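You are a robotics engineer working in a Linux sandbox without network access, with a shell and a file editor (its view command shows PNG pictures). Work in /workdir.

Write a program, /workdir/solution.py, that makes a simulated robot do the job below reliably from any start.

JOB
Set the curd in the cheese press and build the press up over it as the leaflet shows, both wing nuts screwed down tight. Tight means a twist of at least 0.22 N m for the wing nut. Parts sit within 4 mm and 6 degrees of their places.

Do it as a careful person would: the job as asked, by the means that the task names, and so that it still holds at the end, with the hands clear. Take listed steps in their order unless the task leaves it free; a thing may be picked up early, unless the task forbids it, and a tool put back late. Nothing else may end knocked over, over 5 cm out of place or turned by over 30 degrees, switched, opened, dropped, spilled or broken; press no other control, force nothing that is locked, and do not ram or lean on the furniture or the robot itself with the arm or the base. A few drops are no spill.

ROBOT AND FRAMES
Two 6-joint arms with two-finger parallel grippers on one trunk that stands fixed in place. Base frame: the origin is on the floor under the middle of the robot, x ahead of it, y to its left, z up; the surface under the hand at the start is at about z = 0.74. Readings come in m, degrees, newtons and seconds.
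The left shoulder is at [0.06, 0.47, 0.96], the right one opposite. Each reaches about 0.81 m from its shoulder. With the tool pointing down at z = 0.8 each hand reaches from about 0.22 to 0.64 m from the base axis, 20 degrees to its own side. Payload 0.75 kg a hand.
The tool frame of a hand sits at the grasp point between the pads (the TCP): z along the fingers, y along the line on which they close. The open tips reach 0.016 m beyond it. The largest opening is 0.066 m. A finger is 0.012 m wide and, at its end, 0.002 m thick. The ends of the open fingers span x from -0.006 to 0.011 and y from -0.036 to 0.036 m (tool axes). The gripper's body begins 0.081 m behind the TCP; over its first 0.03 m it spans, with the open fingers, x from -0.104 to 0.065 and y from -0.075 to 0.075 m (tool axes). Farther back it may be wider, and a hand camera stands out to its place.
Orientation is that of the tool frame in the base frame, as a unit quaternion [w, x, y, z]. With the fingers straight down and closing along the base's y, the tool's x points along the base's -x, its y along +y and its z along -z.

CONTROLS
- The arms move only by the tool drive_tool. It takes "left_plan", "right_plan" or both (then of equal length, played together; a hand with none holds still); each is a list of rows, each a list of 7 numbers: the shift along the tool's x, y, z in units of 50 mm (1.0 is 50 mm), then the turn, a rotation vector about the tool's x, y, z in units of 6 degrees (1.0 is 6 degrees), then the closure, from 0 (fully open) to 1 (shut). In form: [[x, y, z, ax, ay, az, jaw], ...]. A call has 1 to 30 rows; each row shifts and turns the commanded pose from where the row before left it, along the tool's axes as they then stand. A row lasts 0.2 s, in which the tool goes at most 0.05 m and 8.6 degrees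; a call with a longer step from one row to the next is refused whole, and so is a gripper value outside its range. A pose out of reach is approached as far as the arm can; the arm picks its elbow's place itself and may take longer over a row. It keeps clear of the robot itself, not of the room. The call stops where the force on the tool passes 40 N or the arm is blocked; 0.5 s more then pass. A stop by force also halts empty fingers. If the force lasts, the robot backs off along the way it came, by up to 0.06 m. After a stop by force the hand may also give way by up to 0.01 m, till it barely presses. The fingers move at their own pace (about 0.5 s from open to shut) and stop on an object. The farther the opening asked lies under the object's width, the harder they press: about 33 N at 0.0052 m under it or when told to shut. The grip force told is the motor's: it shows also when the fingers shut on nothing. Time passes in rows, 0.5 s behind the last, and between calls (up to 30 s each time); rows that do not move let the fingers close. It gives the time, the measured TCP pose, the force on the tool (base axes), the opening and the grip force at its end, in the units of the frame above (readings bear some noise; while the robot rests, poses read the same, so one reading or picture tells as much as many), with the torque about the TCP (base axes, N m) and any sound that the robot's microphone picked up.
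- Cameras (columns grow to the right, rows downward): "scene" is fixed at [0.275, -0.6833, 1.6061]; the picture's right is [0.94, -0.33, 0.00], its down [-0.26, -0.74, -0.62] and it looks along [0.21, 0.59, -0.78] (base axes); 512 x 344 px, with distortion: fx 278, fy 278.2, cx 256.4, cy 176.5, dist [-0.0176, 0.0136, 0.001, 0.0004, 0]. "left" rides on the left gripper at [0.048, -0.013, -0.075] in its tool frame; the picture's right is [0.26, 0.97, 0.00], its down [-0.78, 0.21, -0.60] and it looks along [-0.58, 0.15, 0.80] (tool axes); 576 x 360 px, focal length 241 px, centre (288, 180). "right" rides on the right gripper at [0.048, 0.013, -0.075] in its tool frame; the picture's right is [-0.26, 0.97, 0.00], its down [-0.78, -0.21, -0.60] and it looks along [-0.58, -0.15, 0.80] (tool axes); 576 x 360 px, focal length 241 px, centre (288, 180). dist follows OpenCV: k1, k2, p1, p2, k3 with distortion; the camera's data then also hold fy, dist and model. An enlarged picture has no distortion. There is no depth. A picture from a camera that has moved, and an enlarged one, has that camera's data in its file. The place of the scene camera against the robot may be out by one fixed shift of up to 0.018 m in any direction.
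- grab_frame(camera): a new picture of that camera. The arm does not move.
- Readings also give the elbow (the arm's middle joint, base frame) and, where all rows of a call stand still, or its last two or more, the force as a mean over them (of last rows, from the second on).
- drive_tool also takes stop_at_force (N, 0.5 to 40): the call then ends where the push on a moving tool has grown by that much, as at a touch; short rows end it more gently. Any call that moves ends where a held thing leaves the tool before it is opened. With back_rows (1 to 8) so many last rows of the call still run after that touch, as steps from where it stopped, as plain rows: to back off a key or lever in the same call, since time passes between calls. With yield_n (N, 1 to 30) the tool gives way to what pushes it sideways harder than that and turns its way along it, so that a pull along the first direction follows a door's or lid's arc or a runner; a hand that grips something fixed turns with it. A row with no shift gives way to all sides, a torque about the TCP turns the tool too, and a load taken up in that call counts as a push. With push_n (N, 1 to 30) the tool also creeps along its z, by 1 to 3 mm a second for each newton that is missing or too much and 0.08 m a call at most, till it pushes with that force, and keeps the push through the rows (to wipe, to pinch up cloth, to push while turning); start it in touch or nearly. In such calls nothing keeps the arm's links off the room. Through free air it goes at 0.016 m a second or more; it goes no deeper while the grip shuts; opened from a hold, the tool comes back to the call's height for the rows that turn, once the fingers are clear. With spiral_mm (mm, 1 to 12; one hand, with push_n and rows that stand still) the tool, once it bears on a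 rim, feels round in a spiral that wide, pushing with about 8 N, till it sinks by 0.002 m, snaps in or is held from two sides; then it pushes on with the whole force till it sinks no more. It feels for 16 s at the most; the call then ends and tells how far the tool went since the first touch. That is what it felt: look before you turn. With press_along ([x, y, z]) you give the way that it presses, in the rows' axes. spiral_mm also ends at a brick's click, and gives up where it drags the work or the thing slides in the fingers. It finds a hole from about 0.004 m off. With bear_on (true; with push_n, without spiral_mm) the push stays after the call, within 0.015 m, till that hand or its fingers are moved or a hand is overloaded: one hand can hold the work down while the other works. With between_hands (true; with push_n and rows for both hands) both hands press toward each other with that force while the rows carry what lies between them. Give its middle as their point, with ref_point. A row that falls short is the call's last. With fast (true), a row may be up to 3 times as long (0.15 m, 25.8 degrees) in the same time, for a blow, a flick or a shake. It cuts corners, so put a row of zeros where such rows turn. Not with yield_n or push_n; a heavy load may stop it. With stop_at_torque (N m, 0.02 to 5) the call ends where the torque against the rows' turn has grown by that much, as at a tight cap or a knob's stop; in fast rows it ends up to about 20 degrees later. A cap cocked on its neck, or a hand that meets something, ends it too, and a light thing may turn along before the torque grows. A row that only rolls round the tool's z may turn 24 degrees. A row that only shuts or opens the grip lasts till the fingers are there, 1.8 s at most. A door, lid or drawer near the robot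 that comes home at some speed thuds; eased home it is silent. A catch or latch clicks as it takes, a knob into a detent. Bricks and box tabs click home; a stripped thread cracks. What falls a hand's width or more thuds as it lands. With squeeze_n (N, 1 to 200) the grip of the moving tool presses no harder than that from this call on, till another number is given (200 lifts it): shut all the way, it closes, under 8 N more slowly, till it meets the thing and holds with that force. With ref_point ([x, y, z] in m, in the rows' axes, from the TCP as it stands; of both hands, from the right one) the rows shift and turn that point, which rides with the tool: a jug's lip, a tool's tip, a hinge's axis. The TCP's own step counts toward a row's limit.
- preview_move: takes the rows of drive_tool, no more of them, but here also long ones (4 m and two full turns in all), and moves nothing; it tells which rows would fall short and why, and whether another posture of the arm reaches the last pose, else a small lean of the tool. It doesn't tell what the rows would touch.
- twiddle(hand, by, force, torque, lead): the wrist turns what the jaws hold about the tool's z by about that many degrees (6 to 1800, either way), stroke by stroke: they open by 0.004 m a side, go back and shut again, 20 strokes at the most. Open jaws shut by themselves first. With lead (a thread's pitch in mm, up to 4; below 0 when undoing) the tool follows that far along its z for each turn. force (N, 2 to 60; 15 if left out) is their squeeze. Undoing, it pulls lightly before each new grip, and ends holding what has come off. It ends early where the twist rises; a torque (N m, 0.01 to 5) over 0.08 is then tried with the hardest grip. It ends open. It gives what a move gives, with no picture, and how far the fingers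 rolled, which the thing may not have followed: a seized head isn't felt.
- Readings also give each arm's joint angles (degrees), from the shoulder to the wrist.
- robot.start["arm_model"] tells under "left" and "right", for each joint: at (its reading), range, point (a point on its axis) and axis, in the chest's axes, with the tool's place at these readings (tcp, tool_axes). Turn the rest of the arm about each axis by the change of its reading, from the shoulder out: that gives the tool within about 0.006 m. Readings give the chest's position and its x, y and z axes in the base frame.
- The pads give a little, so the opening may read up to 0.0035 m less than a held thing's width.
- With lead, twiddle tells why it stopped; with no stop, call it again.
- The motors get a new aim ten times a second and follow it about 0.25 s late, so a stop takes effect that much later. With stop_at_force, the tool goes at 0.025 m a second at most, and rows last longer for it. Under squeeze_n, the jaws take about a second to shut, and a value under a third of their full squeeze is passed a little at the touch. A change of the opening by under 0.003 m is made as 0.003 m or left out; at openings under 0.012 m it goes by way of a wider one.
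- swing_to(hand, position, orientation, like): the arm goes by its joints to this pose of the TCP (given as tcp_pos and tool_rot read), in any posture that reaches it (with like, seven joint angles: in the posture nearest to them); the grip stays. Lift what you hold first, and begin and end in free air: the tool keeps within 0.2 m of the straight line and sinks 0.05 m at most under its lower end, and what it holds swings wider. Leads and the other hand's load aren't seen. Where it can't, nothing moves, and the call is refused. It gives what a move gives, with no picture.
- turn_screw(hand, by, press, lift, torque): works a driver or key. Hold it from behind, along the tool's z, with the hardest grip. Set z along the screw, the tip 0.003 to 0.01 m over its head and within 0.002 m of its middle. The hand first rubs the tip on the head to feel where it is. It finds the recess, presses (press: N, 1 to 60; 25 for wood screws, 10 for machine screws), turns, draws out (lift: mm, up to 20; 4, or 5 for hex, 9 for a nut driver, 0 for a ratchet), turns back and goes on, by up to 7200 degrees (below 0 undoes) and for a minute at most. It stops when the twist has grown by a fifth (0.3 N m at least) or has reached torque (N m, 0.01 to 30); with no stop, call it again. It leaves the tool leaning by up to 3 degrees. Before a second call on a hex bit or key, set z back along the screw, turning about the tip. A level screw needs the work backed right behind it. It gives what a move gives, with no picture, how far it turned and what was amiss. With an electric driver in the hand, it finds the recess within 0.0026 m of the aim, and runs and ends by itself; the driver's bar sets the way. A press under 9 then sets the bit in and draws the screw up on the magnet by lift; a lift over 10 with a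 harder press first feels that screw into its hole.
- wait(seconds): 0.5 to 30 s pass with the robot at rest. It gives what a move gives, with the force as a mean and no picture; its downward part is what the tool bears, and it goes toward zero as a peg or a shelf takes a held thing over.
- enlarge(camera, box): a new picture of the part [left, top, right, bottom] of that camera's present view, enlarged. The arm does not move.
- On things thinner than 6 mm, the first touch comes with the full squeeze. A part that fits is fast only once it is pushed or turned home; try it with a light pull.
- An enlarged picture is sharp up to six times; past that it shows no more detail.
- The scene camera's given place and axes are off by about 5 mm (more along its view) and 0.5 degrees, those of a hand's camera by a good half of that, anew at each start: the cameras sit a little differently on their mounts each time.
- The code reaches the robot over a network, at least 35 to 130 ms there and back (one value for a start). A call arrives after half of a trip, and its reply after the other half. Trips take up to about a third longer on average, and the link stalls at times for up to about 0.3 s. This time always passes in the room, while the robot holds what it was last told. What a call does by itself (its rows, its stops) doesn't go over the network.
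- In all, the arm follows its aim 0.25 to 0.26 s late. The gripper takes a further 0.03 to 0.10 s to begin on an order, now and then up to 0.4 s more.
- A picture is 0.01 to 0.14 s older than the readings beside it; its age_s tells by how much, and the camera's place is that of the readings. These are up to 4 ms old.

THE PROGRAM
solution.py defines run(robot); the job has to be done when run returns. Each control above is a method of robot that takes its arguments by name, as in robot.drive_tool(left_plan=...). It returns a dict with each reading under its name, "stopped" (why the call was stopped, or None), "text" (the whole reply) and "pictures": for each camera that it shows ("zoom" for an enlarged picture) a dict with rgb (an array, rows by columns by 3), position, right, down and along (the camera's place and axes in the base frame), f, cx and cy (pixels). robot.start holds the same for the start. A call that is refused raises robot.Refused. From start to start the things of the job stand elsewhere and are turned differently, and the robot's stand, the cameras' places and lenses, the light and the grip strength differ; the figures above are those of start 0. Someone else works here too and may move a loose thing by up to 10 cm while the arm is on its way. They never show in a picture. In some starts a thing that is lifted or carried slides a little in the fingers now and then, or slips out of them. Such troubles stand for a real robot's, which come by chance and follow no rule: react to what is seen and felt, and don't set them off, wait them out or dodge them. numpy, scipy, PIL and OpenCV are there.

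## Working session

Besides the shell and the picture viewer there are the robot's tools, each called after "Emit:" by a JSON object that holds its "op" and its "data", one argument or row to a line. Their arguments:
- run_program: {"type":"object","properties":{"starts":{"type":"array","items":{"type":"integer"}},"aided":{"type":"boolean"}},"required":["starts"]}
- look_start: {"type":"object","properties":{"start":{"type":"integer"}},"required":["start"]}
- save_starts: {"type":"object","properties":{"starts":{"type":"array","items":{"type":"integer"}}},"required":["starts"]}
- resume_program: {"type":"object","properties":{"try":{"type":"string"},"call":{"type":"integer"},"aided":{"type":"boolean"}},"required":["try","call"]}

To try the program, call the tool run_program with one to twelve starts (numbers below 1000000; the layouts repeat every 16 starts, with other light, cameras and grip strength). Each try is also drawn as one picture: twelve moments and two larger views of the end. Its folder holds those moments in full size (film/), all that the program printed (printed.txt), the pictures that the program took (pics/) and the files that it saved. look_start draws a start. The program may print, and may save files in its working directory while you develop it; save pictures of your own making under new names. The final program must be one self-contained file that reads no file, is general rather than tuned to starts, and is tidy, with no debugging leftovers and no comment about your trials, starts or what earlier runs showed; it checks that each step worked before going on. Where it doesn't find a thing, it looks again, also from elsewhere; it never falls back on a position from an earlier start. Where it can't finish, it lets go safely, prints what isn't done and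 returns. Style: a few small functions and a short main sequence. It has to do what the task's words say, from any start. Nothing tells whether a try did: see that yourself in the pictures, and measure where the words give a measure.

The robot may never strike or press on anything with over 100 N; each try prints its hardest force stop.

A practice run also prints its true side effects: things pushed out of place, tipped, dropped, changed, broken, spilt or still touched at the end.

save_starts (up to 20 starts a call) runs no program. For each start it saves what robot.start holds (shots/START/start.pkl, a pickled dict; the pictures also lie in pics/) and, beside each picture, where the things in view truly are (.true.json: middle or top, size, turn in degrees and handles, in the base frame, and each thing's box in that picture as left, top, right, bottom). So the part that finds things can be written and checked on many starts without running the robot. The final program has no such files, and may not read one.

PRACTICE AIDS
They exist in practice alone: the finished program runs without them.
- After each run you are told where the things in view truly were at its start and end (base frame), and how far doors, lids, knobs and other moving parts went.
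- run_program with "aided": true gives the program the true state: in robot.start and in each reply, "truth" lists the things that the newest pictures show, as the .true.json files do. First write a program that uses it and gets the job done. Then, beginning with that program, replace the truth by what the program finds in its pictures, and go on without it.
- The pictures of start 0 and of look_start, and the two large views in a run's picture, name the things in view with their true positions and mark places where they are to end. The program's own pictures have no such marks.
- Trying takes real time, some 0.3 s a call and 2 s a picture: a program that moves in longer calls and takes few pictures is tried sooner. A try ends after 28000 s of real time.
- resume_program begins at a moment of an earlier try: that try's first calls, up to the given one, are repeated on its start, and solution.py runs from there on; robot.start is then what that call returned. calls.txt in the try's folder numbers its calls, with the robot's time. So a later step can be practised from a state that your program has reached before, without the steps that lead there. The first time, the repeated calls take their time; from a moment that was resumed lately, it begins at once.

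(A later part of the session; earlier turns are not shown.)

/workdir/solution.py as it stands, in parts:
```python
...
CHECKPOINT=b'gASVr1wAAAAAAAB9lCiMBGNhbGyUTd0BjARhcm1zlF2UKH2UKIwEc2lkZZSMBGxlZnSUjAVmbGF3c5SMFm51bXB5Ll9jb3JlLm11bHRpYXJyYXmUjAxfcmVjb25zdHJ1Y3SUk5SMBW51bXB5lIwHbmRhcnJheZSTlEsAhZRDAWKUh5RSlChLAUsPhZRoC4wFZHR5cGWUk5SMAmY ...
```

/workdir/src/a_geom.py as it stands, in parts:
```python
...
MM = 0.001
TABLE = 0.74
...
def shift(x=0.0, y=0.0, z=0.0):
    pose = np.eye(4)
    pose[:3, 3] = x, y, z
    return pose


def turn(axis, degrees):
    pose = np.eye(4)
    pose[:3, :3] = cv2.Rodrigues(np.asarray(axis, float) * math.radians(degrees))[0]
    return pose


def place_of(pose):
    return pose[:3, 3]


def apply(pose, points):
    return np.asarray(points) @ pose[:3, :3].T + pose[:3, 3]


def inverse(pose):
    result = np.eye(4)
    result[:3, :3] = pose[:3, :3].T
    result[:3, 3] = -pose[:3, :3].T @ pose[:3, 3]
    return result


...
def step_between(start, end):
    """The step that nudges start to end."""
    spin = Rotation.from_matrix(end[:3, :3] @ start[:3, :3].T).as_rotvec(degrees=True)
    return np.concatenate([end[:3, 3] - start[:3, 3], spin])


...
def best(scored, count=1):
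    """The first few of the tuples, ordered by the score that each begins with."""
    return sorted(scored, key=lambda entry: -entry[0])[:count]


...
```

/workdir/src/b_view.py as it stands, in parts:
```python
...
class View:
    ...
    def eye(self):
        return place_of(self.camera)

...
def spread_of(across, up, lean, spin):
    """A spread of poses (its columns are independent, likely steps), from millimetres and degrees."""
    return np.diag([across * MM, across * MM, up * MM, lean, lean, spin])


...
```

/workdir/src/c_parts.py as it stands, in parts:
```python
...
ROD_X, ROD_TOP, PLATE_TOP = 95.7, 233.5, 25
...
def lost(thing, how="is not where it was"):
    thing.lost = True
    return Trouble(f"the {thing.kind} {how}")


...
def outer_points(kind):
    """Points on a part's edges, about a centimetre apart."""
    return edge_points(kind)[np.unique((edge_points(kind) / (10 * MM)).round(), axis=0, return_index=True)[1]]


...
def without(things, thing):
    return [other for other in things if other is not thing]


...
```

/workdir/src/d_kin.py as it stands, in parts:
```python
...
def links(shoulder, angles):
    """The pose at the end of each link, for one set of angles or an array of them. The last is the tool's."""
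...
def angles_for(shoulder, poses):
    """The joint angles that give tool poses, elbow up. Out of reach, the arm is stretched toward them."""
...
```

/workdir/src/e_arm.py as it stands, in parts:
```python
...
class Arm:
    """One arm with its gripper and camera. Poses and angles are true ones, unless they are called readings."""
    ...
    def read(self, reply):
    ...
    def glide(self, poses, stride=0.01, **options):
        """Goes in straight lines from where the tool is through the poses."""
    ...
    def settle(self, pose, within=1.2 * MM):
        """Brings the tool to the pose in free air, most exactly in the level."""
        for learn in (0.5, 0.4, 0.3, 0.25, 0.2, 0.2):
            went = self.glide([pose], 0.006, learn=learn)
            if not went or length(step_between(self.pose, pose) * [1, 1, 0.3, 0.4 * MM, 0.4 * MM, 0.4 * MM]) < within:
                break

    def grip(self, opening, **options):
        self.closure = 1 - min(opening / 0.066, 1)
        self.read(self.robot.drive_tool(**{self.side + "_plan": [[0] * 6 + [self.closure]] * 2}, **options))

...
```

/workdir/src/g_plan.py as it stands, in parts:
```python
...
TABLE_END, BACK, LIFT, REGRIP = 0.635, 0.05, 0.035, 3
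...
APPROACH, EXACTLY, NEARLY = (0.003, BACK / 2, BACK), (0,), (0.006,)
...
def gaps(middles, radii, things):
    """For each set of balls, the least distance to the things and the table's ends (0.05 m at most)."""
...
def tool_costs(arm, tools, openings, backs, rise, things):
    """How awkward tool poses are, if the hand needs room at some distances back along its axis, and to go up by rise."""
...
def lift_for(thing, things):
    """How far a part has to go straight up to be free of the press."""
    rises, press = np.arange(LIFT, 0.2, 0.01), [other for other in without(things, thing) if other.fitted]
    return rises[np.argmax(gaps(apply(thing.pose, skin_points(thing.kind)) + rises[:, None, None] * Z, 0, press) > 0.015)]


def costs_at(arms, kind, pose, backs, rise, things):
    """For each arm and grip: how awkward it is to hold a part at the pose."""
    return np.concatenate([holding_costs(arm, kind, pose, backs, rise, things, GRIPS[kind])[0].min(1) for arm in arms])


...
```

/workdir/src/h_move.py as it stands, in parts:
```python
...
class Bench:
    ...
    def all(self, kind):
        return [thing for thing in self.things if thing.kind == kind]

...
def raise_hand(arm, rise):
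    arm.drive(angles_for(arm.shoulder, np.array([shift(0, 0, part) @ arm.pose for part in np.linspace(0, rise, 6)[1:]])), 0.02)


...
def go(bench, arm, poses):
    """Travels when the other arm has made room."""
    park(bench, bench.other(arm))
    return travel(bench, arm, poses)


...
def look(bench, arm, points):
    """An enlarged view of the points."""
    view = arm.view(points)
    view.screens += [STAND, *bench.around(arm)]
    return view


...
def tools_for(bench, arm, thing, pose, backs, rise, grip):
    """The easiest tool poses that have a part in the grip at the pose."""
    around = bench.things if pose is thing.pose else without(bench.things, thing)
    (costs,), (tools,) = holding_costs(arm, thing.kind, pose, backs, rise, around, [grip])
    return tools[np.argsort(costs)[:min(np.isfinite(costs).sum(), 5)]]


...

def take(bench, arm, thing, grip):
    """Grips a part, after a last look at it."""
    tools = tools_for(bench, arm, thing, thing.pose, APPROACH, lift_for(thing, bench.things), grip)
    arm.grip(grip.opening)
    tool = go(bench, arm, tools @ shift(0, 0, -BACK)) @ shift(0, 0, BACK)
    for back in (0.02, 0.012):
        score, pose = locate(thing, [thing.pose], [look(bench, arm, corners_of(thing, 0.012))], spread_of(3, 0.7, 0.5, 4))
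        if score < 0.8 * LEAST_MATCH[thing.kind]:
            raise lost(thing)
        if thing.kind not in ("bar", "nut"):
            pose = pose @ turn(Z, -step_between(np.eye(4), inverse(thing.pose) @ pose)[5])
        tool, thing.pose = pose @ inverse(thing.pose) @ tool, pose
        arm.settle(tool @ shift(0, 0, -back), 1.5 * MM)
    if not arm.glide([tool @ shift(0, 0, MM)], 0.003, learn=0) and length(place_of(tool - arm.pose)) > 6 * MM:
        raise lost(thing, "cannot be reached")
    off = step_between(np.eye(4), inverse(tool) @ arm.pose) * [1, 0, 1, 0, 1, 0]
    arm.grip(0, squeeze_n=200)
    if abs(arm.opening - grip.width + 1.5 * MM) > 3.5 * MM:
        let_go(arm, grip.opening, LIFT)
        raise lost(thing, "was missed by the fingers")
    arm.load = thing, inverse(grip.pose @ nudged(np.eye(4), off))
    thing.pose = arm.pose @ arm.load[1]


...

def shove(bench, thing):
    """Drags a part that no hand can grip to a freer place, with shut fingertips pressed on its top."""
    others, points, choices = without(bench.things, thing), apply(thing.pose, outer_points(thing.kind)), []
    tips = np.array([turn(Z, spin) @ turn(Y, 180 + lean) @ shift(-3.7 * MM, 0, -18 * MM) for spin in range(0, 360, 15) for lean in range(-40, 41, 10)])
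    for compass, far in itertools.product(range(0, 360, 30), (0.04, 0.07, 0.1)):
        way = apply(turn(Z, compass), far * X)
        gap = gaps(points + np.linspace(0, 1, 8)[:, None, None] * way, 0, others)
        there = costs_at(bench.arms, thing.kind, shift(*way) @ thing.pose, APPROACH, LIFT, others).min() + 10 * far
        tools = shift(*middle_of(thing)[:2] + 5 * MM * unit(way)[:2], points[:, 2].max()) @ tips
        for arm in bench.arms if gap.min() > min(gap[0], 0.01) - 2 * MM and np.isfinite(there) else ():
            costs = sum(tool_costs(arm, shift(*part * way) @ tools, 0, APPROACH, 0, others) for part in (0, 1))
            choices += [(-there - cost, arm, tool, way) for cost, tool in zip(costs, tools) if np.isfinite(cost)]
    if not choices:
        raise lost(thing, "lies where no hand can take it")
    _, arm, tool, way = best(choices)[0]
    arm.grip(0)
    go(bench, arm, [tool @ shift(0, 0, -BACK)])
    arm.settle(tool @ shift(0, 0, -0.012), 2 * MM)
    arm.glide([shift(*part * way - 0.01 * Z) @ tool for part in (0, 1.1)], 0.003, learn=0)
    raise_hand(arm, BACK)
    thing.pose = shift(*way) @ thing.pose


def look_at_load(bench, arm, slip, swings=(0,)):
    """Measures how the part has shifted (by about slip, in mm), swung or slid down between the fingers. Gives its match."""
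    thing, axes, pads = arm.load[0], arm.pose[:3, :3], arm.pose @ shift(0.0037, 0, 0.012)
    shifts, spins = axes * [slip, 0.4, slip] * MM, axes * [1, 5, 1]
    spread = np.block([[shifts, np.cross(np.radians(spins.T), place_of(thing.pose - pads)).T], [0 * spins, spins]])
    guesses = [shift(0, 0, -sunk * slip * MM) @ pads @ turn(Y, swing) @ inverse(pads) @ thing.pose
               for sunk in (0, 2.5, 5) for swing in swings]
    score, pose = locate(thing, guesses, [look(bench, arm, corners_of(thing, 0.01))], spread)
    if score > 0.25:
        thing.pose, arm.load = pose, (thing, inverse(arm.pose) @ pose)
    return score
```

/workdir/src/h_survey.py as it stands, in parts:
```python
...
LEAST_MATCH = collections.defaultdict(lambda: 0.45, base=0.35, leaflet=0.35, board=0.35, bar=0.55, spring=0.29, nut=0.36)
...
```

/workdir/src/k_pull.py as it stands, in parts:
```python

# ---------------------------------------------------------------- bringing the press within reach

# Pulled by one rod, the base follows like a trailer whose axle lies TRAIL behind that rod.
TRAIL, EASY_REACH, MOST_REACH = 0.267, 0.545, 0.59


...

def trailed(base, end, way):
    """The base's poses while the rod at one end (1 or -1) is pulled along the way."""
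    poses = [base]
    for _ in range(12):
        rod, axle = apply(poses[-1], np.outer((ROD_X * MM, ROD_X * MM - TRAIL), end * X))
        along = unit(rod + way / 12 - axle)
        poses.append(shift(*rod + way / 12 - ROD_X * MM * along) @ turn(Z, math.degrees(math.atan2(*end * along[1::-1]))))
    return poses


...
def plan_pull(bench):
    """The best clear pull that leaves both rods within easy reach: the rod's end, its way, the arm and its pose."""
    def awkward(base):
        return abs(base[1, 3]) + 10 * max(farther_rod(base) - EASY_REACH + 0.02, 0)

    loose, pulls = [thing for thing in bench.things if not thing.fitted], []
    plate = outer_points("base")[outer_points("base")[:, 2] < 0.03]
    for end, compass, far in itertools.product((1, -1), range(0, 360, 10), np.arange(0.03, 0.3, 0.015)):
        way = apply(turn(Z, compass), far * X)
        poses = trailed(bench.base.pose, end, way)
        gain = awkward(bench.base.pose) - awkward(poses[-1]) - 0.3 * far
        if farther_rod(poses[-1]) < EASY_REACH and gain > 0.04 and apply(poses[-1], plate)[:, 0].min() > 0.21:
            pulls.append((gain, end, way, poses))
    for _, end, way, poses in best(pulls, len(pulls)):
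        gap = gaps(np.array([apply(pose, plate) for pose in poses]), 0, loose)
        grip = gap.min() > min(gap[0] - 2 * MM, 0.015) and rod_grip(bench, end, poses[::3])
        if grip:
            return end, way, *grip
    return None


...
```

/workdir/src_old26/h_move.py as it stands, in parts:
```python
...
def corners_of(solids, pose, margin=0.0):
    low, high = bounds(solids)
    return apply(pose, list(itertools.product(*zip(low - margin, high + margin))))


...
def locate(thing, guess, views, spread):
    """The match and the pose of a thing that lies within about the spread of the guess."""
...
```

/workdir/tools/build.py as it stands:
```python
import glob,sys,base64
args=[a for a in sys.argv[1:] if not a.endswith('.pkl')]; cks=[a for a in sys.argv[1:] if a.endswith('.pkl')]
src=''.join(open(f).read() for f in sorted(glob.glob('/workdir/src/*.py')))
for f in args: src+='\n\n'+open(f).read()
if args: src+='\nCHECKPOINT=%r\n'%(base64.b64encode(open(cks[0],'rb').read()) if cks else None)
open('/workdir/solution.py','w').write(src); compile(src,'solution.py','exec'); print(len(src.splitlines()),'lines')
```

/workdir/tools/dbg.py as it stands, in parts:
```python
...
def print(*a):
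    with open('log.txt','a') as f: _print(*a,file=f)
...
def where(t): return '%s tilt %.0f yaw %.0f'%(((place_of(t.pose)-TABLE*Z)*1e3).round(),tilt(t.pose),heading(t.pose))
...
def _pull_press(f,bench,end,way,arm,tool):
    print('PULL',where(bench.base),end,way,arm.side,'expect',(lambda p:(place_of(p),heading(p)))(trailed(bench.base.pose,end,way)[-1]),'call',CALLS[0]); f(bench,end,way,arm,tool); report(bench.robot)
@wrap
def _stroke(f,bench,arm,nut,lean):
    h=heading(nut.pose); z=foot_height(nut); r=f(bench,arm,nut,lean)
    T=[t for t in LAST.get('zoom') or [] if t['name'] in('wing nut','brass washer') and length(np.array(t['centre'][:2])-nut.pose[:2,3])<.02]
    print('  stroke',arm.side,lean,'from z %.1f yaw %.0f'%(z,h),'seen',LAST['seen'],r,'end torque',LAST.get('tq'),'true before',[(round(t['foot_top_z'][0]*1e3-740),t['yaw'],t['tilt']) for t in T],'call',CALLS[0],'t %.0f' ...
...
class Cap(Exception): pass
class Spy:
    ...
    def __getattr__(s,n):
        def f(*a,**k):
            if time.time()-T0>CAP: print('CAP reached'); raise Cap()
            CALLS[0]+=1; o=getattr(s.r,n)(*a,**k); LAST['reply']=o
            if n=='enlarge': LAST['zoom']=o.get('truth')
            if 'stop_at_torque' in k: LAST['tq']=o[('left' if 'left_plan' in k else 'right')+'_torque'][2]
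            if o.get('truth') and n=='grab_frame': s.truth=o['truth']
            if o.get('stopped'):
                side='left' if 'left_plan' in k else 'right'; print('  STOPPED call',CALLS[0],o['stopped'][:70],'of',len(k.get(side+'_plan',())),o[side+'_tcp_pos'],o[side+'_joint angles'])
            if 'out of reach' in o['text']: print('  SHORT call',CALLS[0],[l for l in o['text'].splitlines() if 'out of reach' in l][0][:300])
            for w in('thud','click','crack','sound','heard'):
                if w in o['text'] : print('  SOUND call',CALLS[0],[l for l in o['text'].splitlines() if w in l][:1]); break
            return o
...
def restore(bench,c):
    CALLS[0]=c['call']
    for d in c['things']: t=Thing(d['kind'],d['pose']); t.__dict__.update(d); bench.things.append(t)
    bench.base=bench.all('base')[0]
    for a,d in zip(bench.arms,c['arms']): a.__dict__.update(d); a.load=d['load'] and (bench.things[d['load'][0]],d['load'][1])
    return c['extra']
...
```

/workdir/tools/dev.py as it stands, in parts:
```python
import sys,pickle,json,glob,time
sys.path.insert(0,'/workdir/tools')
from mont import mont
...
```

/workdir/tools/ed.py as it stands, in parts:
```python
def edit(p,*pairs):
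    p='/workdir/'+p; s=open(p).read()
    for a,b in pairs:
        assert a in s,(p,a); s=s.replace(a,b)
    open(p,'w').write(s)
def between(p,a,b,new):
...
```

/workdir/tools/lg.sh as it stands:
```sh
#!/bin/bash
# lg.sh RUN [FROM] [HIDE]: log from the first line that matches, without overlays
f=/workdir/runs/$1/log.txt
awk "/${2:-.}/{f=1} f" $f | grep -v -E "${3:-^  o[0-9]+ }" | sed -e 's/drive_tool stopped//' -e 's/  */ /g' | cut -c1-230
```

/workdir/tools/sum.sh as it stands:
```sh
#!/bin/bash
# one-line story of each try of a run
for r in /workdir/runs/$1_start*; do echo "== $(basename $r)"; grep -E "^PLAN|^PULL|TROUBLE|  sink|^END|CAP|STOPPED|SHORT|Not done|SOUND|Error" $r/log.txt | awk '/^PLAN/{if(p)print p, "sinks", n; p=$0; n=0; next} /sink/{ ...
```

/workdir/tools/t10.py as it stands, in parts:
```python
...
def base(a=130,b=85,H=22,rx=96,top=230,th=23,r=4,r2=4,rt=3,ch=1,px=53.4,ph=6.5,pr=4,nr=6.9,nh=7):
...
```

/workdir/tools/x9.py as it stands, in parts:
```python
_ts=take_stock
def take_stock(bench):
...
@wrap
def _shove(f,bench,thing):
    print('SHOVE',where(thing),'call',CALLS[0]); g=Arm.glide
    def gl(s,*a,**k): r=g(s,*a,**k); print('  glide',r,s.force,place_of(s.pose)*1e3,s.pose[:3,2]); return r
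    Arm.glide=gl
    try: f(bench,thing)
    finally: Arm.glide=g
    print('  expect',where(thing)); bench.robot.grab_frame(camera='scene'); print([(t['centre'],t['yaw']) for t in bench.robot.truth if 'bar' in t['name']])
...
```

Emit:
{"op": "resume_program", "data": {
  "try": "038_start57",
  "call": 482,
  "aided": true
}}

```text
start 57: the program ran to its end; ended at 1872 s after 350 calls; force stops 7, the hardest at 51 N; side effects: none; picture: runs/039_start57/film.png
truly, at the start (base frame, m): press base middle [0.358, -0.091, 0.857], turned -97.0 degrees; whey dish middle [0.336, 0.14, 0.752], turned -88.0 degrees; curd hoop middle [0.569, 0.177, 0.777], turned 17.0 degrees; round follower middle [0.323, 0.323, 0.756], turned -149.0 degrees; pusher block middle [0.567, 0.059, 0.762], turned -168.0 degrees; cross bar middle [0.232, -0.419, 0.749], turned -91.0 degrees; coil spring middle [0.506, -0.293, 0.76], turned 95.0 degrees; coil spring middle [0.409, -0.534, 0.76], turned 14.0 degrees; cross bar middle [0.304, -0.428, 0.749], turned -90.0 degrees; brass washer middle [0.436, -0.398, 0.757], turned -90.0 degrees; brass washer middle [0.436, -0.453, 0.757], turned -90.0 degrees; wing nut middle [0.352, -0.5, 0.748], turned -91.0 degrees; wing nut middle [0.383, -0.396, 0.756], turned 176.0 degrees; press parts board middle [0.411, -0.378, 0.751], turned -90.0 degrees; leaflet middle [0.651, -0.388, 0.873], turned -97.0 degrees
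truly, at the end (base frame, m): press base middle [0.359, -0.091, 0.857], turned -97.0 degrees; whey dish middle [0.36, -0.092, 0.778], turned -139.0 degrees; curd hoop middle [0.359, -0.091, 0.807], turned -37.0 degrees; round follower middle [0.36, -0.092, 0.834], turned -51.0 degrees; pusher block middle [0.36, -0.092, 0.854], turned -145.0 degrees; cross bar middle [0.194, -0.466, 0.749], turned -95.0 degrees; coil spring middle [0.369, 0.003, 0.915], turned -45.0 degrees; coil spring middle [0.347, -0.186, 0.915], turned 63.0 degrees; cross bar middle [0.359, -0.091, 0.886], turned -97.0 degrees; brass washer middle [0.436, -0.398, 0.757], turned -90.0 degrees; brass washer middle [0.436, -0.453, 0.757], turned -90.0 degrees; wing nut middle [0.352, -0.5, 0.748], turned -91.0 degrees; wing nut middle [0.383, -0.396, 0.756], turned 176.0 degrees
```

```bash
cd /workdir; tools/lg.sh 039_start57 | head -70
```

```text
 close base [362. -93. 118.] -> ['base 1.94 [362. -93. -0.] tilt 0 yaw 83'] call 482
 examined base True [362. -93. 0.] tilt 0 yaw 83 moved [-0. -0. 0.] call 482
 close board [ 414. -380. 11.] -> ['board 1.94 [ 414. -380. 0.] tilt 0 yaw -90'] call 486
 examined board True [ 414. -380. 0.] tilt 0 yaw -90 moved [-0. -0. 0.] call 486
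 close bar [ 199. -468. 10.] -> ['bar 1.45 [ 199. -468. 0.] tilt 0 yaw 83'] call 496
SURVEY errors leaflet 3, board 1, washer 1, washer 2, nut 1, nut 1, bar 1 call 496 t 763
SHOVE [ 199. -468. 0.] tilt 0 yaw 83 call 496
 glide True [ 1.6 -0.3 2.8] [ 226.82 -467.23 777.78] [-0.65 0. -0.76]
 STOPPED call 500 stopped in row 8 (right hand): the force on the tool passed its limit of 30 [0.221, -0.4629, 0.7707] [0.2, 26.0, 0.0, 133.4, 2.2, 61.0, 3.5]
 glide False [ 1.7 -0.3 -6.4] [ 223.61 -467.45 768.93] [-0.64 0. -0.77]
 expect [ 269. -468. 0.] tilt 0 yaw 83
[([0.192, -0.465, 0.749], -96.0), ([0.359, -0.091, 0.886], -97.0)]
TROUBLE the bar has been dragged call 502 in ['fit_part', 'fit_part', 'plan_step', 'lost']
 close base [362. -93. 118.] -> ['base 1.97 [362. -93. 0.] tilt 0 yaw 83'] call 507
 examined base True [362. -93. 0.] tilt 0 yaw 83 moved [-0. -0. 0.] call 507
 close board [ 414. -380. 11.] -> ['board 2.16 [ 413. -381. 0.] tilt 0 yaw -91'] call 511
 examined board True [ 413. -381. 0.] tilt 0 yaw -91 moved [-0. -0. 0.] call 511
 close bar [ 194. -467. 10.] -> ['bar 1.38 [ 194. -467. 1.] tilt 1 yaw 84'] call 521
SURVEY errors leaflet 3, board 1, washer 1, washer 1, nut 1, nut 0, bar 1 call 521 t 826
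SHOVE [ 194. -467. 1.] tilt 1 yaw 84 call 521
 glide True [ 1.8 -0.4 2.6] [ 221.73 -466.26 782.31] [-0.64 0. -0.77]
 STOPPED call 525 stopped in row 10 (right hand): the force on the tool passed its limit of 30 [0.215, -0.4614, 0.7731] [0.6, 25.1, 0.0, 134.7, 2.2, 60.9, 3.7]
 glide False [3.3 1.1 1.7] [ 217.64 -465.96 771.34] [-0.65 -0. -0.76]
 expect [ 264. -467. 1.] tilt 1 yaw 84
[([0.192, -0.465, 0.749], -96.0), ([0.359, -0.091, 0.886], -97.0)]
TROUBLE the bar has been dragged call 527 in ['fit_part', 'fit_part', 'plan_step', 'lost']
 close base [362. -93. 118.] -> ['base 1.76 [362. -93. 0.] tilt 0 yaw 83'] call 532
 examined base True [362. -93. 0.] tilt 0 yaw 83 moved [0. 0. 0.] call 532
 close board [ 413. -381. 11.] -> ['board 2.19 [ 413. -381. 0.] tilt 0 yaw -90'] call 536
 examined board True [ 413. -381. 0.] tilt 0 yaw -90 moved [ 0. -0. 0.] call 536
 close bar [ 194. -466. 10.] -> ['bar 1.16 [ 195. -466. 1.] tilt 1 yaw 85'] call 546
 close bar [ 196. -448. 9.] -> ['bar 1.43 [ 194. -466. 0.] tilt 0 yaw 84'] call 550
SURVEY errors leaflet 3, board 1, washer 1, washer 2, nut 1, nut 1, bar 1 call 550 t 896
SHOVE [ 194. -466. 0.] tilt 0 yaw 84 call 550
 glide True [2.8 0.7 3.2] [ 221.75 -466.01 779.71] [-0.64 0. -0.77]
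 STOPPED call 554 stopped in row 9 (right hand): the force on the tool passed its limit of 30 [0.2153, -0.4615, 0.7732] [0.5, 25.0, 0.0, 134.7, 2.4, 60.7, 3.4]
 glide False [4.1 0.7 1.8] [ 217.92 -466.05 771.44] [-0.64 0. -0.77]
 expect [ 264. -466. 0.] tilt 0 yaw 84
[([0.191, -0.465, 0.749], -95.0), ([0.359, -0.091, 0.886], -97.0)]
TROUBLE the bar has been dragged call 556 in ['fit_part', 'fit_part', 'plan_step', 'lost']
 close base [362. -93. 118.] -> ['base 1.89 [362. -94. 2.] tilt 1 yaw 83'] call 561
 examined base True [362. -94. 0.] tilt 0 yaw 83 moved [ 0. -1. 0.] call 561
 close board [ 413. -381. 11.] -> ['board 2.16 [ 413. -380. 0.] tilt 0 yaw -90'] call 565
 examined board True [ 413. -380. 0.] tilt 0 yaw -90 moved [-0. 1. 0.] call 565
 close bar [ 194. -466. 10.] -> ['bar 1.22 [ 194. -467. 1.] tilt 1 yaw 84'] call 575
 close bar [ 197. -486. 9.] -> ['bar 1.06 [ 194. -466. 1.] tilt 1 yaw 84'] call 579
 close bar [ 197. -448. 9.] -> ['bar 1.06 [ 195. -467. 1.] tilt 2 yaw 84'] call 583
SURVEY errors leaflet 3, board 1, washer 1, washer 1, nut 1, nut 1, bar 1 call 626 t 1054
SHOVE [ 194. -467. 1.] tilt 1 yaw 84 call 626
 glide True [2.5 0.3 3.5] [ 222.21 -466.83 778.69] [-0.64 0. -0.77]
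 STOPPED call 631 stopped in row 8 (right hand): the force on the tool passed its limit of 30 [0.2177, -0.4624, 0.7724] [0.2, 25.1, 0.0, 134.4, 2.4, 60.5, 3.4]
 glide False [2.7 1.8 0.5] [ 220.29 -466.94 770.65] [-0.64 0.01 -0.77]
 expect [ 264. -467. 1.] tilt 1 yaw 84
[([0.191, -0.465, 0.749], -95.0), ([0.359, -0.091, 0.886], -97.0)]
TROUBLE the bar has been dragged call 633 in ['fit_part', 'fit_part', 'plan_step', 'lost']
 close base [362. -94. 118.] -> ['base 1.88 [362. -93. 1.] tilt 1 yaw 83'] call 638
 examined base True [362. -93. 0.] tilt 0 yaw 83 moved [0. 1. 0.] call 638
 close board [ 413. -380. 11.] -> ['board 1.89 [ 413. -381. 0.] tilt 0 yaw -91'] call 642
 examined board True [ 413. -381. 0.] tilt 0 yaw -91 moved [-0. -1. 0.] call 642
 close bar [ 193. -466. 10.] -> ['bar 1.17 [ 194. -468. 2.] tilt 3 yaw 84'] call 652
 close bar [ 200. -440. 9.] -> ['bar 0.93 [ 194. -467. -0.] tilt 1 yaw 84'] call 656
 close bar [ 196. -485. 9.] -> ['bar 0.93 [ 194. -479. -1.] tilt 8 yaw 85'] call 660
SURVEY errors leaflet 3, board 1, washer 1, washer 2, nut 1, nut 1, bar 1 call 703 t 1220
SHOVE [ 194. -468. 2.] tilt 3 yaw 84 call 703
 glide True [ 2.8 -0.9 2.3] [ 221.83 -467.08 784.84] [-0.64 0.01 -0.77]
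 glide True [-6.2 0.1 2.8] [ 256.05 -467.23 765.6 ] [-0.64 -0. -0.77]
 expect [ 234. -468. 2.] tilt 3 yaw 84
[([0.194, -0.466, 0.749], -95.0), ([0.359, -0.091, 0.886], -97.0)]
TROUBLE the bar has been dragged call 710 in ['fit_part', 'fit_part', 'plan_step', 'lost']
 close base [362. -93. 118.] -> ['base 1.75 [362. -92. -1.] tilt 0 yaw 83'] call 715
```

```bash
cd /workdir; cat > tools/x10.py <<'E'
def take_stock(bench):
    import base64; restore(bench,pickle.loads(base64.b64decode(CHECKPOINT))); R=bench.robot
    for a in bench.arms: a.read(R.start); a.aim=a.readings
    bar=[t for t in bench.all('bar') if not t.fitted][0]; bar.pose=shift(.199,-.468,TABLE)@turn(Z,83); arm=bench.arms[1]
    def bars(): R.grab_frame(camera='scene'); print([(t['centre'],t['yaw'],t['tilt']) for t in R.truth if 'bar' in t['name'] and t['centre'][2]<.8])
    raise_hand(arm,.05); arm.grip(0)
    tool=shift(.204,-.468,.758)@turn(Z,0)@turn(Y,180+35)@turn(Z,0)@shift(-3.7*MM,0,-18*MM)
    print('tool',tool.round(2),angles_for(arm.shoulder,tool),tool_costs(arm,tool[None],0,APPROACH,0,[]))
    go(bench,arm,[tool@shift(0,0,-BACK)]); arm.settle(shift(0,0,.008)@tool,2*MM)
    for d in range(6,-13,-2):
        r=arm.glide([shift(0,0,d*MM)@tool],0.003,learn=0); print(d,r,(place_of(arm.pose-tool)*1e3).round(1),arm.force,arm.torque,'aim',(place_of(links(arm.shoulder,arm.aim+arm.flaws[:6])[-1]-tool)*1e3).round(1))
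        if not r: print(arm.reply['text']); break
    bars()
    for x in range(10,71,10):
        r=arm.glide([shift(x*MM,0,-.005)@tool],0.003,learn=0); print(x,r,(place_of(arm.pose-tool)*1e3).round(1),arm.force,arm.torque)
        if not r: print(arm.reply['text'][:400])
    bars(); raise Cap()
E
python3 tools/build.py tools/dbg.py tools/x10.py runs/038_start57/ck0477_step7.pkl
```

```text
2107 lines
```

Emit:
{"op": "resume_program", "data": {
  "try": "038_start57",
  "call": 482,
  "aided": true
}}

```text
start 57: the program ran to its end; ended at 1051 s after 22 calls; force stops 1, the hardest at 70 N; side effects: none; picture: runs/040_start57/film.png
truly, at the start (base frame, m): press base middle [0.358, -0.091, 0.857], turned -97.0 degrees; whey dish middle [0.336, 0.14, 0.752], turned -88.0 degrees; curd hoop middle [0.569, 0.177, 0.777], turned 17.0 degrees; round follower middle [0.323, 0.323, 0.756], turned -149.0 degrees; pusher block middle [0.567, 0.059, 0.762], turned -168.0 degrees; cross bar middle [0.232, -0.419, 0.749], turned -91.0 degrees; coil spring middle [0.506, -0.293, 0.76], turned 95.0 degrees; coil spring middle [0.409, -0.534, 0.76], turned 14.0 degrees; cross bar middle [0.304, -0.428, 0.749], turned -90.0 degrees; brass washer middle [0.436, -0.398, 0.757], turned -90.0 degrees; brass washer middle [0.436, -0.453, 0.757], turned -90.0 degrees; wing nut middle [0.352, -0.5, 0.748], turned -91.0 degrees; wing nut middle [0.383, -0.396, 0.756], turned 176.0 degrees; press parts board middle [0.411, -0.378, 0.751], turned -90.0 degrees; leaflet middle [0.651, -0.388, 0.873], turned -97.0 degrees
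truly, at the end (base frame, m): press base middle [0.359, -0.091, 0.857], turned -97.0 degrees; whey dish middle [0.36, -0.092, 0.778], turned -139.0 degrees; curd hoop middle [0.359, -0.091, 0.807], turned -37.0 degrees; round follower middle [0.36, -0.092, 0.834], turned -51.0 degrees; pusher block middle [0.36, -0.092, 0.854], turned -145.0 degrees; cross bar middle [0.201, -0.467, 0.749], turned -97.0 degrees; coil spring middle [0.369, 0.003, 0.915], turned -45.0 degrees; coil spring middle [0.347, -0.186, 0.915], turned 63.0 degrees; cross bar middle [0.359, -0.091, 0.886], turned -97.0 degrees; wing nut middle [0.352, -0.5, 0.748], turned -91.0 degrees; wing nut middle [0.383, -0.396, 0.756], turned 176.0 degrees; press parts board middle [0.411, -0.378, 0.751], turned -90.0 degrees; leaflet middle [0.651, -0.388, 0.873], turned -97.0 degrees
```

```bash
cd /workdir; cut -c1-600 runs/040_start57/log.txt | head -70
```

```text
tool [[-0.82  0.   -0.57  0.22]
 [ 0.    1.    0.   -0.47]
 [ 0.57  0.   -0.82  0.77]
 [ 0.    0.    0.    1.  ]] [  0.48  33.25 126.39   0.33  55.36   0.2 ] [0.22]
6 True [-0.8 -0.3  5.8] [-0.2  0.3  3.1] [ 0.04  0.12 -0.04] aim [ 2.2 -2.1  6.3]
4 True [-1.3  0.1  3. ] [-5.4 -1.8  3.7] [0.09 0.1  0.04] aim [ 5.4 -0.4  4.3]
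2 True [-0.3 -0.   1.8] [-5.3  1.6  5.4] [0.05 0.04 0.12] aim [ 5.4 -2.1  2.2]
0 True [-0.2 -0.1  1.7] [-4.1  0.7 10.8] [-0.08 -0.1  -0.01] aim [ 5.4 -1.1  0.2]
-2 True [-0.1 -0.2  1.5] [-2.5  0.7 19.9] [-0.07 -0.06 -0.05] aim [ 5.4 -1.2 -1.8]
-4 True [-0.1 -0.3  1.3] [-1.3 -0.2 30.5] [ 0.07 -0.08  0.07] aim [ 2.4 -0.9 -3.8]
-6 True [-0.  -0.1  1.1] [ 0.1  0.3 37.6] [-0.11  0.03  0.12] aim [ 2.6 -0.9 -5.8]
  STOPPED call 489 stopped in row 4 (right hand): the force on the tool passed its limit  of 4 [0.2139, -0.4652, 0.7736] [0.2, 21.8, 0.0, 137.8, 1.5, 56.4, 2.6]
-8 False [-0.7 -1.5  1.4] [ 2.   0.1 24.1] [-0.01  0.27  0.05] aim [-0.7 -1.5  1.4]
time: 1041.9
left_tcp_pos: [0.1154, 0.2765, 1.097]
left_tool_rot: [0.013, 0.624, 0.781, 0.016]
left_force: [-0.1, -0.7, 0.8]
left_torque: [-0.01, 0.0, 0.05]
left_opening: 0.0658
left_grasp_force: 0.1
left_joint angles: [76.3, -29.4, 0.0, 110.6, -2.4, 98.8, -1.2]
left_elbow: [0.0373, 0.5629, 1.2511]
right_tcp_pos: [0.2139, -0.4652, 0.7736]
right_tool_rot: [-0.309, 0.031, 0.95, 0.001]
right_force: [2.0, 0.1, 24.1]
right_torque: [-0.01, 0.27, 0.05]
right_opening: 0.0016
right_grasp_force: 5.1
right_joint angles: [0.2, 21.8, 0.0, 137.8, 1.5, 56.4, 2.6]
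right_elbow: [0.2272, -0.47, 1.2162]
right joints allow a turn about the tool's z of: [170.0, -180.0]
chest position: [-0.0, 0.0003, 0.9599]
chest axes: [[1.0, 0.0, 0.0001], [0.0, 1.0, -0.0004], [-0.0001, 0.0004, 1.0]]
stops so far: 1, the hardest at 70 N
stopped in row 4 (right hand): the force on the tool passed its limit at 70 N (the readings are from after the stop); the commanded pose is now the measured one
[([0.196, -0.467, 0.749], -97.0, 0)]
10 True [ 1.2 -1.   1.3] [-14.2  -0.3  24.4] [-0.01 -0.07  0.17]
20 True [24.2 -0.5 -4.5] [-5.7  0.1  2.9] [-0.02 -0.13 -0.13]
30 True [32.8 -0.4 -3.5] [-4.9 -1.2  3.6] [ 0.01 -0.11 -0.05]
40 True [42.4 -0.1 -3.6] [-6.   0.7  2.7] [-0.04 -0.14 -0.06]
50 True [52.7 -1.  -2.5] [-6.3  0.5  2.9] [-0.03 -0.15 -0.12]
60 True [63.1 -0.4 -2.5] [-6.  -0.2  3.5] [ 0.   -0.12 -0.14]
70 True [73.3 -0.  -3.4] [-6.4  0.   2.9] [-0.08 -0.15 -0.13]
[([0.201, -0.467, 0.749], -97.0, 0)]
  TRUTH [0.359, -0.091] -97.0 bar[0, 0, 137]/0 spring[-95, -2, 155]/0 spring[96, 0, 155]/0 t 20
END [499] t 20
```

```bash
cd /workdir; cat > /tmp/e4.py <<'E'
import sys; sys.path.insert(0,'/workdir/tools')
from ed import *
between('src/h_move.py','def shove(','def look_at_load(','')
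between('src/h_move.py','def take(','    if not arm.glide([tool @ shift(0, 0, MM)]','''def come_near(bench, arm, thing, tools):
    """Brings the hand just short of one of the tool poses at a part, looking at the part on the way. Gives the corrected pose."""
    tool = go(bench, arm, tools @ shift(0, 0, -BACK)) @ shift(0, 0, BACK)
    for back in (0.02, 0.012):
        score, pose = locate(thing, [thing.pose], [look(bench, arm, corners_of(thing, 0.012))], spread_of(3, 0.7, 0.5, 4))
        if score < 0.8 * LEAST_MATCH[thing.kind]:
            raise lost(thing)
        if thing.kind not in ("bar", "nut"):
            pose = pose @ turn(Z, -step_between(np.eye(4), inverse(thing.pose) @ pose)[5])
        tool, thing.pose = pose @ inverse(thing.pose) @ tool, pose
        arm.settle(tool @ shift(0, 0, -back), 1.5 * MM)
    return tool


def take(bench, arm, thing, grip):
    """Grips a part."""
    arm.grip(grip.opening)
    tool = come_near(bench, arm, thing, tools_for(bench, arm, thing, thing.pose, APPROACH, lift_for(thing, bench.things), grip))
''')
edit('src/i_fit.py',('''    shove(bench, thing)
    raise lost(thing, "has been dragged")
''','''    if step.kind == "bar":
        drag_bar(bench, thing)
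    raise lost(thing, "lies where no hand can take it to its place")
'''))
edit('src/k_pull.py',
('''bringing the press within reach

# Pulled by one rod, the base follows like a trailer whose axle lies TRAIL behind that rod.
TRAIL, EASY_REACH, MOST_REACH = 0.267, 0.545, 0.59
''','''pulling things within reach

# Pulled by a rod or a hole at one end, a thing follows like a trailer whose axle lies so far behind that.
TRAILS, EASY_REACH, MOST_REACH = {"base": 0.267, "bar": 0.15}, 0.545, 0.59
'''),
('''def trailed(base, end, way):
    """The base's poses while the rod at one end (1 or -1) is pulled along the way."""
    poses = [base]
''','''def trailed(thing, end, way):
    """The thing's poses while one end (1 or -1) is pulled along the way."""
    poses = [thing.pose]
'''),
('ROD_X * MM - TRAIL)','ROD_X * MM - TRAILS[thing.kind])'),
('trailed(bench.base.pose,','trailed(bench.base,'))
open('/workdir/src/k_pull.py','a').write('''

def plan_drag(bench, bar):
    """The best clear drag after which a bar can be gripped: the arm, its pose with a fingertip's corner in a hole, and the way."""
    others, drags = without(bench.things, bar), []
    hooks = np.array([turn(Z, spin) @ turn(Y, 180 + lean) @ shift(-corner * MM, 0, -16 * MM)
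                      for spin in range(0, 360, 15) for lean, corner in ((35, -1.3), (-40, 8.7))])
    for end, compass, far in itertools.product((1, -1), range(0, 360, 20), (0.06, 0.1, 0.14)):
        way, tools = apply(turn(Z, compass), far * X), shift(*apply(bar.pose, np.array([end * ROD_X, 0, 18]) * MM)) @ hooks
        poses = trailed(bar, end, way)
        gap = gaps(np.array([apply(pose, outer_points("bar")) for pose in poses]), 0, others)
        if gap.min() > min(gap[0], 0.01) - 2 * MM and poses[-1][0, 3] > 0.25:
            there = costs_at(bench.arms, "bar", poses[-1], APPROACH, LIFT, others).min() + 5 * far
            for arm in bench.arms:
                costs = there + sum(tool_costs(arm, shift(*part * way) @ tools, 0, APPROACH, 0, others) for part in (0, 0.5, 1))
                drags += [(-cost, arm, tool, way) for cost, tool in zip(costs, tools) if np.isfinite(cost)]
    return [drag[1:] for drag in best(drags)]


def drag_bar(bench, bar):
    """Hooks a bar that no hand can grip by one of its holes, bears on it lightly and drags it to a freer place."""
    for arm, tool, way in plan_drag(bench, bar):
        arm.grip(0)
        tool = come_near(bench, arm, bar, tool[None])
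        arm.glide([shift(0, 0, 3 * MM) @ tool], 0.003, learn=0)
        unloaded = arm.force[2]
        for depth in np.arange(2, 16, 1.5) * MM:
            if not arm.glide([shift(0, 0, -depth) @ tool], 0.003, learn=0) or arm.force[2] > unloaded + 6:
                break
        arm.glide([shift(*way - depth * Z) @ tool], 0.003, learn=0)
        raise_hand(arm, BACK)
''')
edit('tools/dbg.py',('trailed(bench.base.pose,end,way)','trailed(bench.base,end,way)'),
("@wrap\ndef _stroke(","""@wrap
def _plan_drag(f,bench,bar):
    r=f(bench,bar); print('DRAG',where(bar),[(a.side,place_of(t),t[:3,2],w) for a,t,w in r],'call',CALLS[0]); return r
@wrap
def _stroke("""),("o['stopped'][:70]","o['stopped'][:80]"))
edit('tools/sum.sh',('^PULL|','^PULL|^DRAG|'),("-e 's/PULL.*/PULL/'","-e 's/PULL.*/PULL/' -e 's/^DRAG.*/DRAG/'"))
between('tools/x9.py','@wrap\ndef _shove','_fp=','''@wrap
def _drag_bar(f,bench,thing):
    g=Arm.glide
    def gl(s,*a,**k): r=g(s,*a,**k); print('  glide',r,s.force,place_of(s.pose)*1e3); return r
    Arm.glide=gl
    try: f(bench,thing)
    finally: Arm.glide=g
    bench.robot.grab_frame(camera='scene'); print([(t['centre'],t['yaw']) for t in bench.robot.truth if 'bar' in t['name']])
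ATTEMPTS=4
''')
E
python3 /tmp/e4.py; python3 tools/build.py tools/dbg.py tools/x9.py runs/038_start57/ck0477_step7.pkl
```

```text
2125 lines
```

Emit:
{"op": "resume_program", "data": {
  "try": "038_start57",
  "call": 482,
  "aided": true
}}

```text
start 57: the program ran to its end; ended at 1216 s after 94 calls; force stops 0; side effects: none; picture: runs/041_start57/film.png
truly, at the start (base frame, m): press base middle [0.358, -0.091, 0.857], turned -97.0 degrees; whey dish middle [0.336, 0.14, 0.752], turned -88.0 degrees; curd hoop middle [0.569, 0.177, 0.777], turned 17.0 degrees; round follower middle [0.323, 0.323, 0.756], turned -149.0 degrees; pusher block middle [0.567, 0.059, 0.762], turned -168.0 degrees; cross bar middle [0.232, -0.419, 0.749], turned -91.0 degrees; coil spring middle [0.506, -0.293, 0.76], turned 95.0 degrees; coil spring middle [0.409, -0.534, 0.76], turned 14.0 degrees; cross bar middle [0.304, -0.428, 0.749], turned -90.0 degrees; brass washer middle [0.436, -0.398, 0.757], turned -90.0 degrees; brass washer middle [0.436, -0.453, 0.757], turned -90.0 degrees; wing nut middle [0.352, -0.5, 0.748], turned -91.0 degrees; wing nut middle [0.383, -0.396, 0.756], turned 176.0 degrees; press parts board middle [0.411, -0.378, 0.751], turned -90.0 degrees; leaflet middle [0.651, -0.388, 0.873], turned -97.0 degrees
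truly, at the end (base frame, m): press base middle [0.359, -0.091, 0.857], turned -97.0 degrees; whey dish middle [0.36, -0.092, 0.778], turned -139.0 degrees; curd hoop middle [0.359, -0.091, 0.807], turned -37.0 degrees; round follower middle [0.36, -0.092, 0.834], turned -51.0 degrees; pusher block middle [0.36, -0.092, 0.854], turned -145.0 degrees; cross bar middle [0.359, -0.091, 0.944], turned 83.0 degrees; coil spring middle [0.37, 0.004, 0.915], turned -45.0 degrees; coil spring middle [0.347, -0.185, 0.915], turned 63.0 degrees; cross bar middle [0.359, -0.09, 0.886], turned -97.0 degrees; brass washer middle [0.436, -0.398, 0.757], turned -90.0 degrees; brass washer middle [0.436, -0.453, 0.757], turned -90.0 degrees; wing nut middle [0.352, -0.5, 0.748], turned -91.0 degrees; wing nut middle [0.383, -0.396, 0.756], turned 176.0 degrees
```

```bash
cd /workdir; tools/lg.sh 041_start57 DRAG | head -70
```

```text
DRAG [ 199. -468. -0.] tilt 1 yaw 83 [('right', array([ 0.22, -0.37, 0.77]), array([-0.57, 0. , -0.82]), array([0.09, 0.03, 0. ]))] call 496
 glide True [3. 0.3 3.7] [ 230.2 -371.79 787.32]
 glide True [1.9 0.7 3.5] [ 225.95 -372.34 780.8 ]
 glide True [2.7 0.5 3.8] [ 218.2 -371.76 775.29]
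 glide True [-3. -0.1 4.6] [ 217.16 -373.16 770.67]
 glide True [-2.4 -0.4 3.3] [ 217.56 -373.24 769.67]
 glide True [-1.9 -1.8 10.7] [ 217.55 -373.24 769.37]
 glide True [-8.2 -4.6 8.5] [ 308.56 -339.32 769.74]
[([0.254, -0.425, 0.749], -115.0), ([0.359, -0.091, 0.886], -97.0)]
TROUBLE the bar lies where no hand can take it to its place call 510 in ['fit_part', 'fit_part', 'plan_step', 'lost']
 close base [362. -92. 118.] -> ['base 1.83 [362. -94. 1.] tilt 1 yaw 83'] call 515
 examined base True [362. -94. 0.] tilt 0 yaw 83 moved [ 0. -1. 0.] call 515
 close bar [ 256. -427. 10.] -> ['bar 1.51 [ 256. -426. -0.] tilt 1 yaw 65'] call 529
SURVEY errors leaflet 3, board 0, washer 1, washer 1, nut 1, nut 1, bar 2 call 529 t 134
PLAN bar [ 256. -426. -0.] tilt 1 yaw 65 right lean 20 [ 7. 0. 19.] final call 529
 mouth [-0.1 -0.13 0.19] q [ 46. 25. 72. 13. 67. 139.]
 sink 228.2 [-0.83 1.2 0.05 0.17 -0.11] F [0.6 1.4 2.9] m 0.65 o19 call 551
 sink 221.9 [-0.78 0.8 0.14 0.13 -0. ] F [1.2 0.9 3.1] m 0.63 o20 call 553
 sink 215.9 [-0.18 1.37 -0.57 -0.39 0.21] F [2.8 1.5 3.1] m 0.50 o21 call 555
 sink 208.7 [-0.33 0.19 -0.34 -0.04 -0.2 ] F [2.8 3.8 4. ] m 0.55 o22 call 557
 sink 201.8 [-0.13 -0.04 -0.22 -0.04 -0.01] F [0.5 1.3 2.4] m 0.52 o23 call 559
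 sink 196.7 [ 0.39 -0.4 -0.16 -0.1 -0.27] F [1.2 0.2 5. ] m 0.59 o24 call 561
 sighted bar foot 196.3 [ -1.2 -0.9 196. ] tilt 0.8 o28
 TRUTH [0.359, -0.091] -97.0 spring[-96, -1, 155]/0 spring[95, 0, 155]/0 bar[0, 0, 195]/0 t 188
 TRUTH [0.359, -0.091] -97.0 spring[-96, -1, 155]/0 spring[95, 0, 155]/0 bar[0, 0, 195]/0 t 188
END [571] t 188
```

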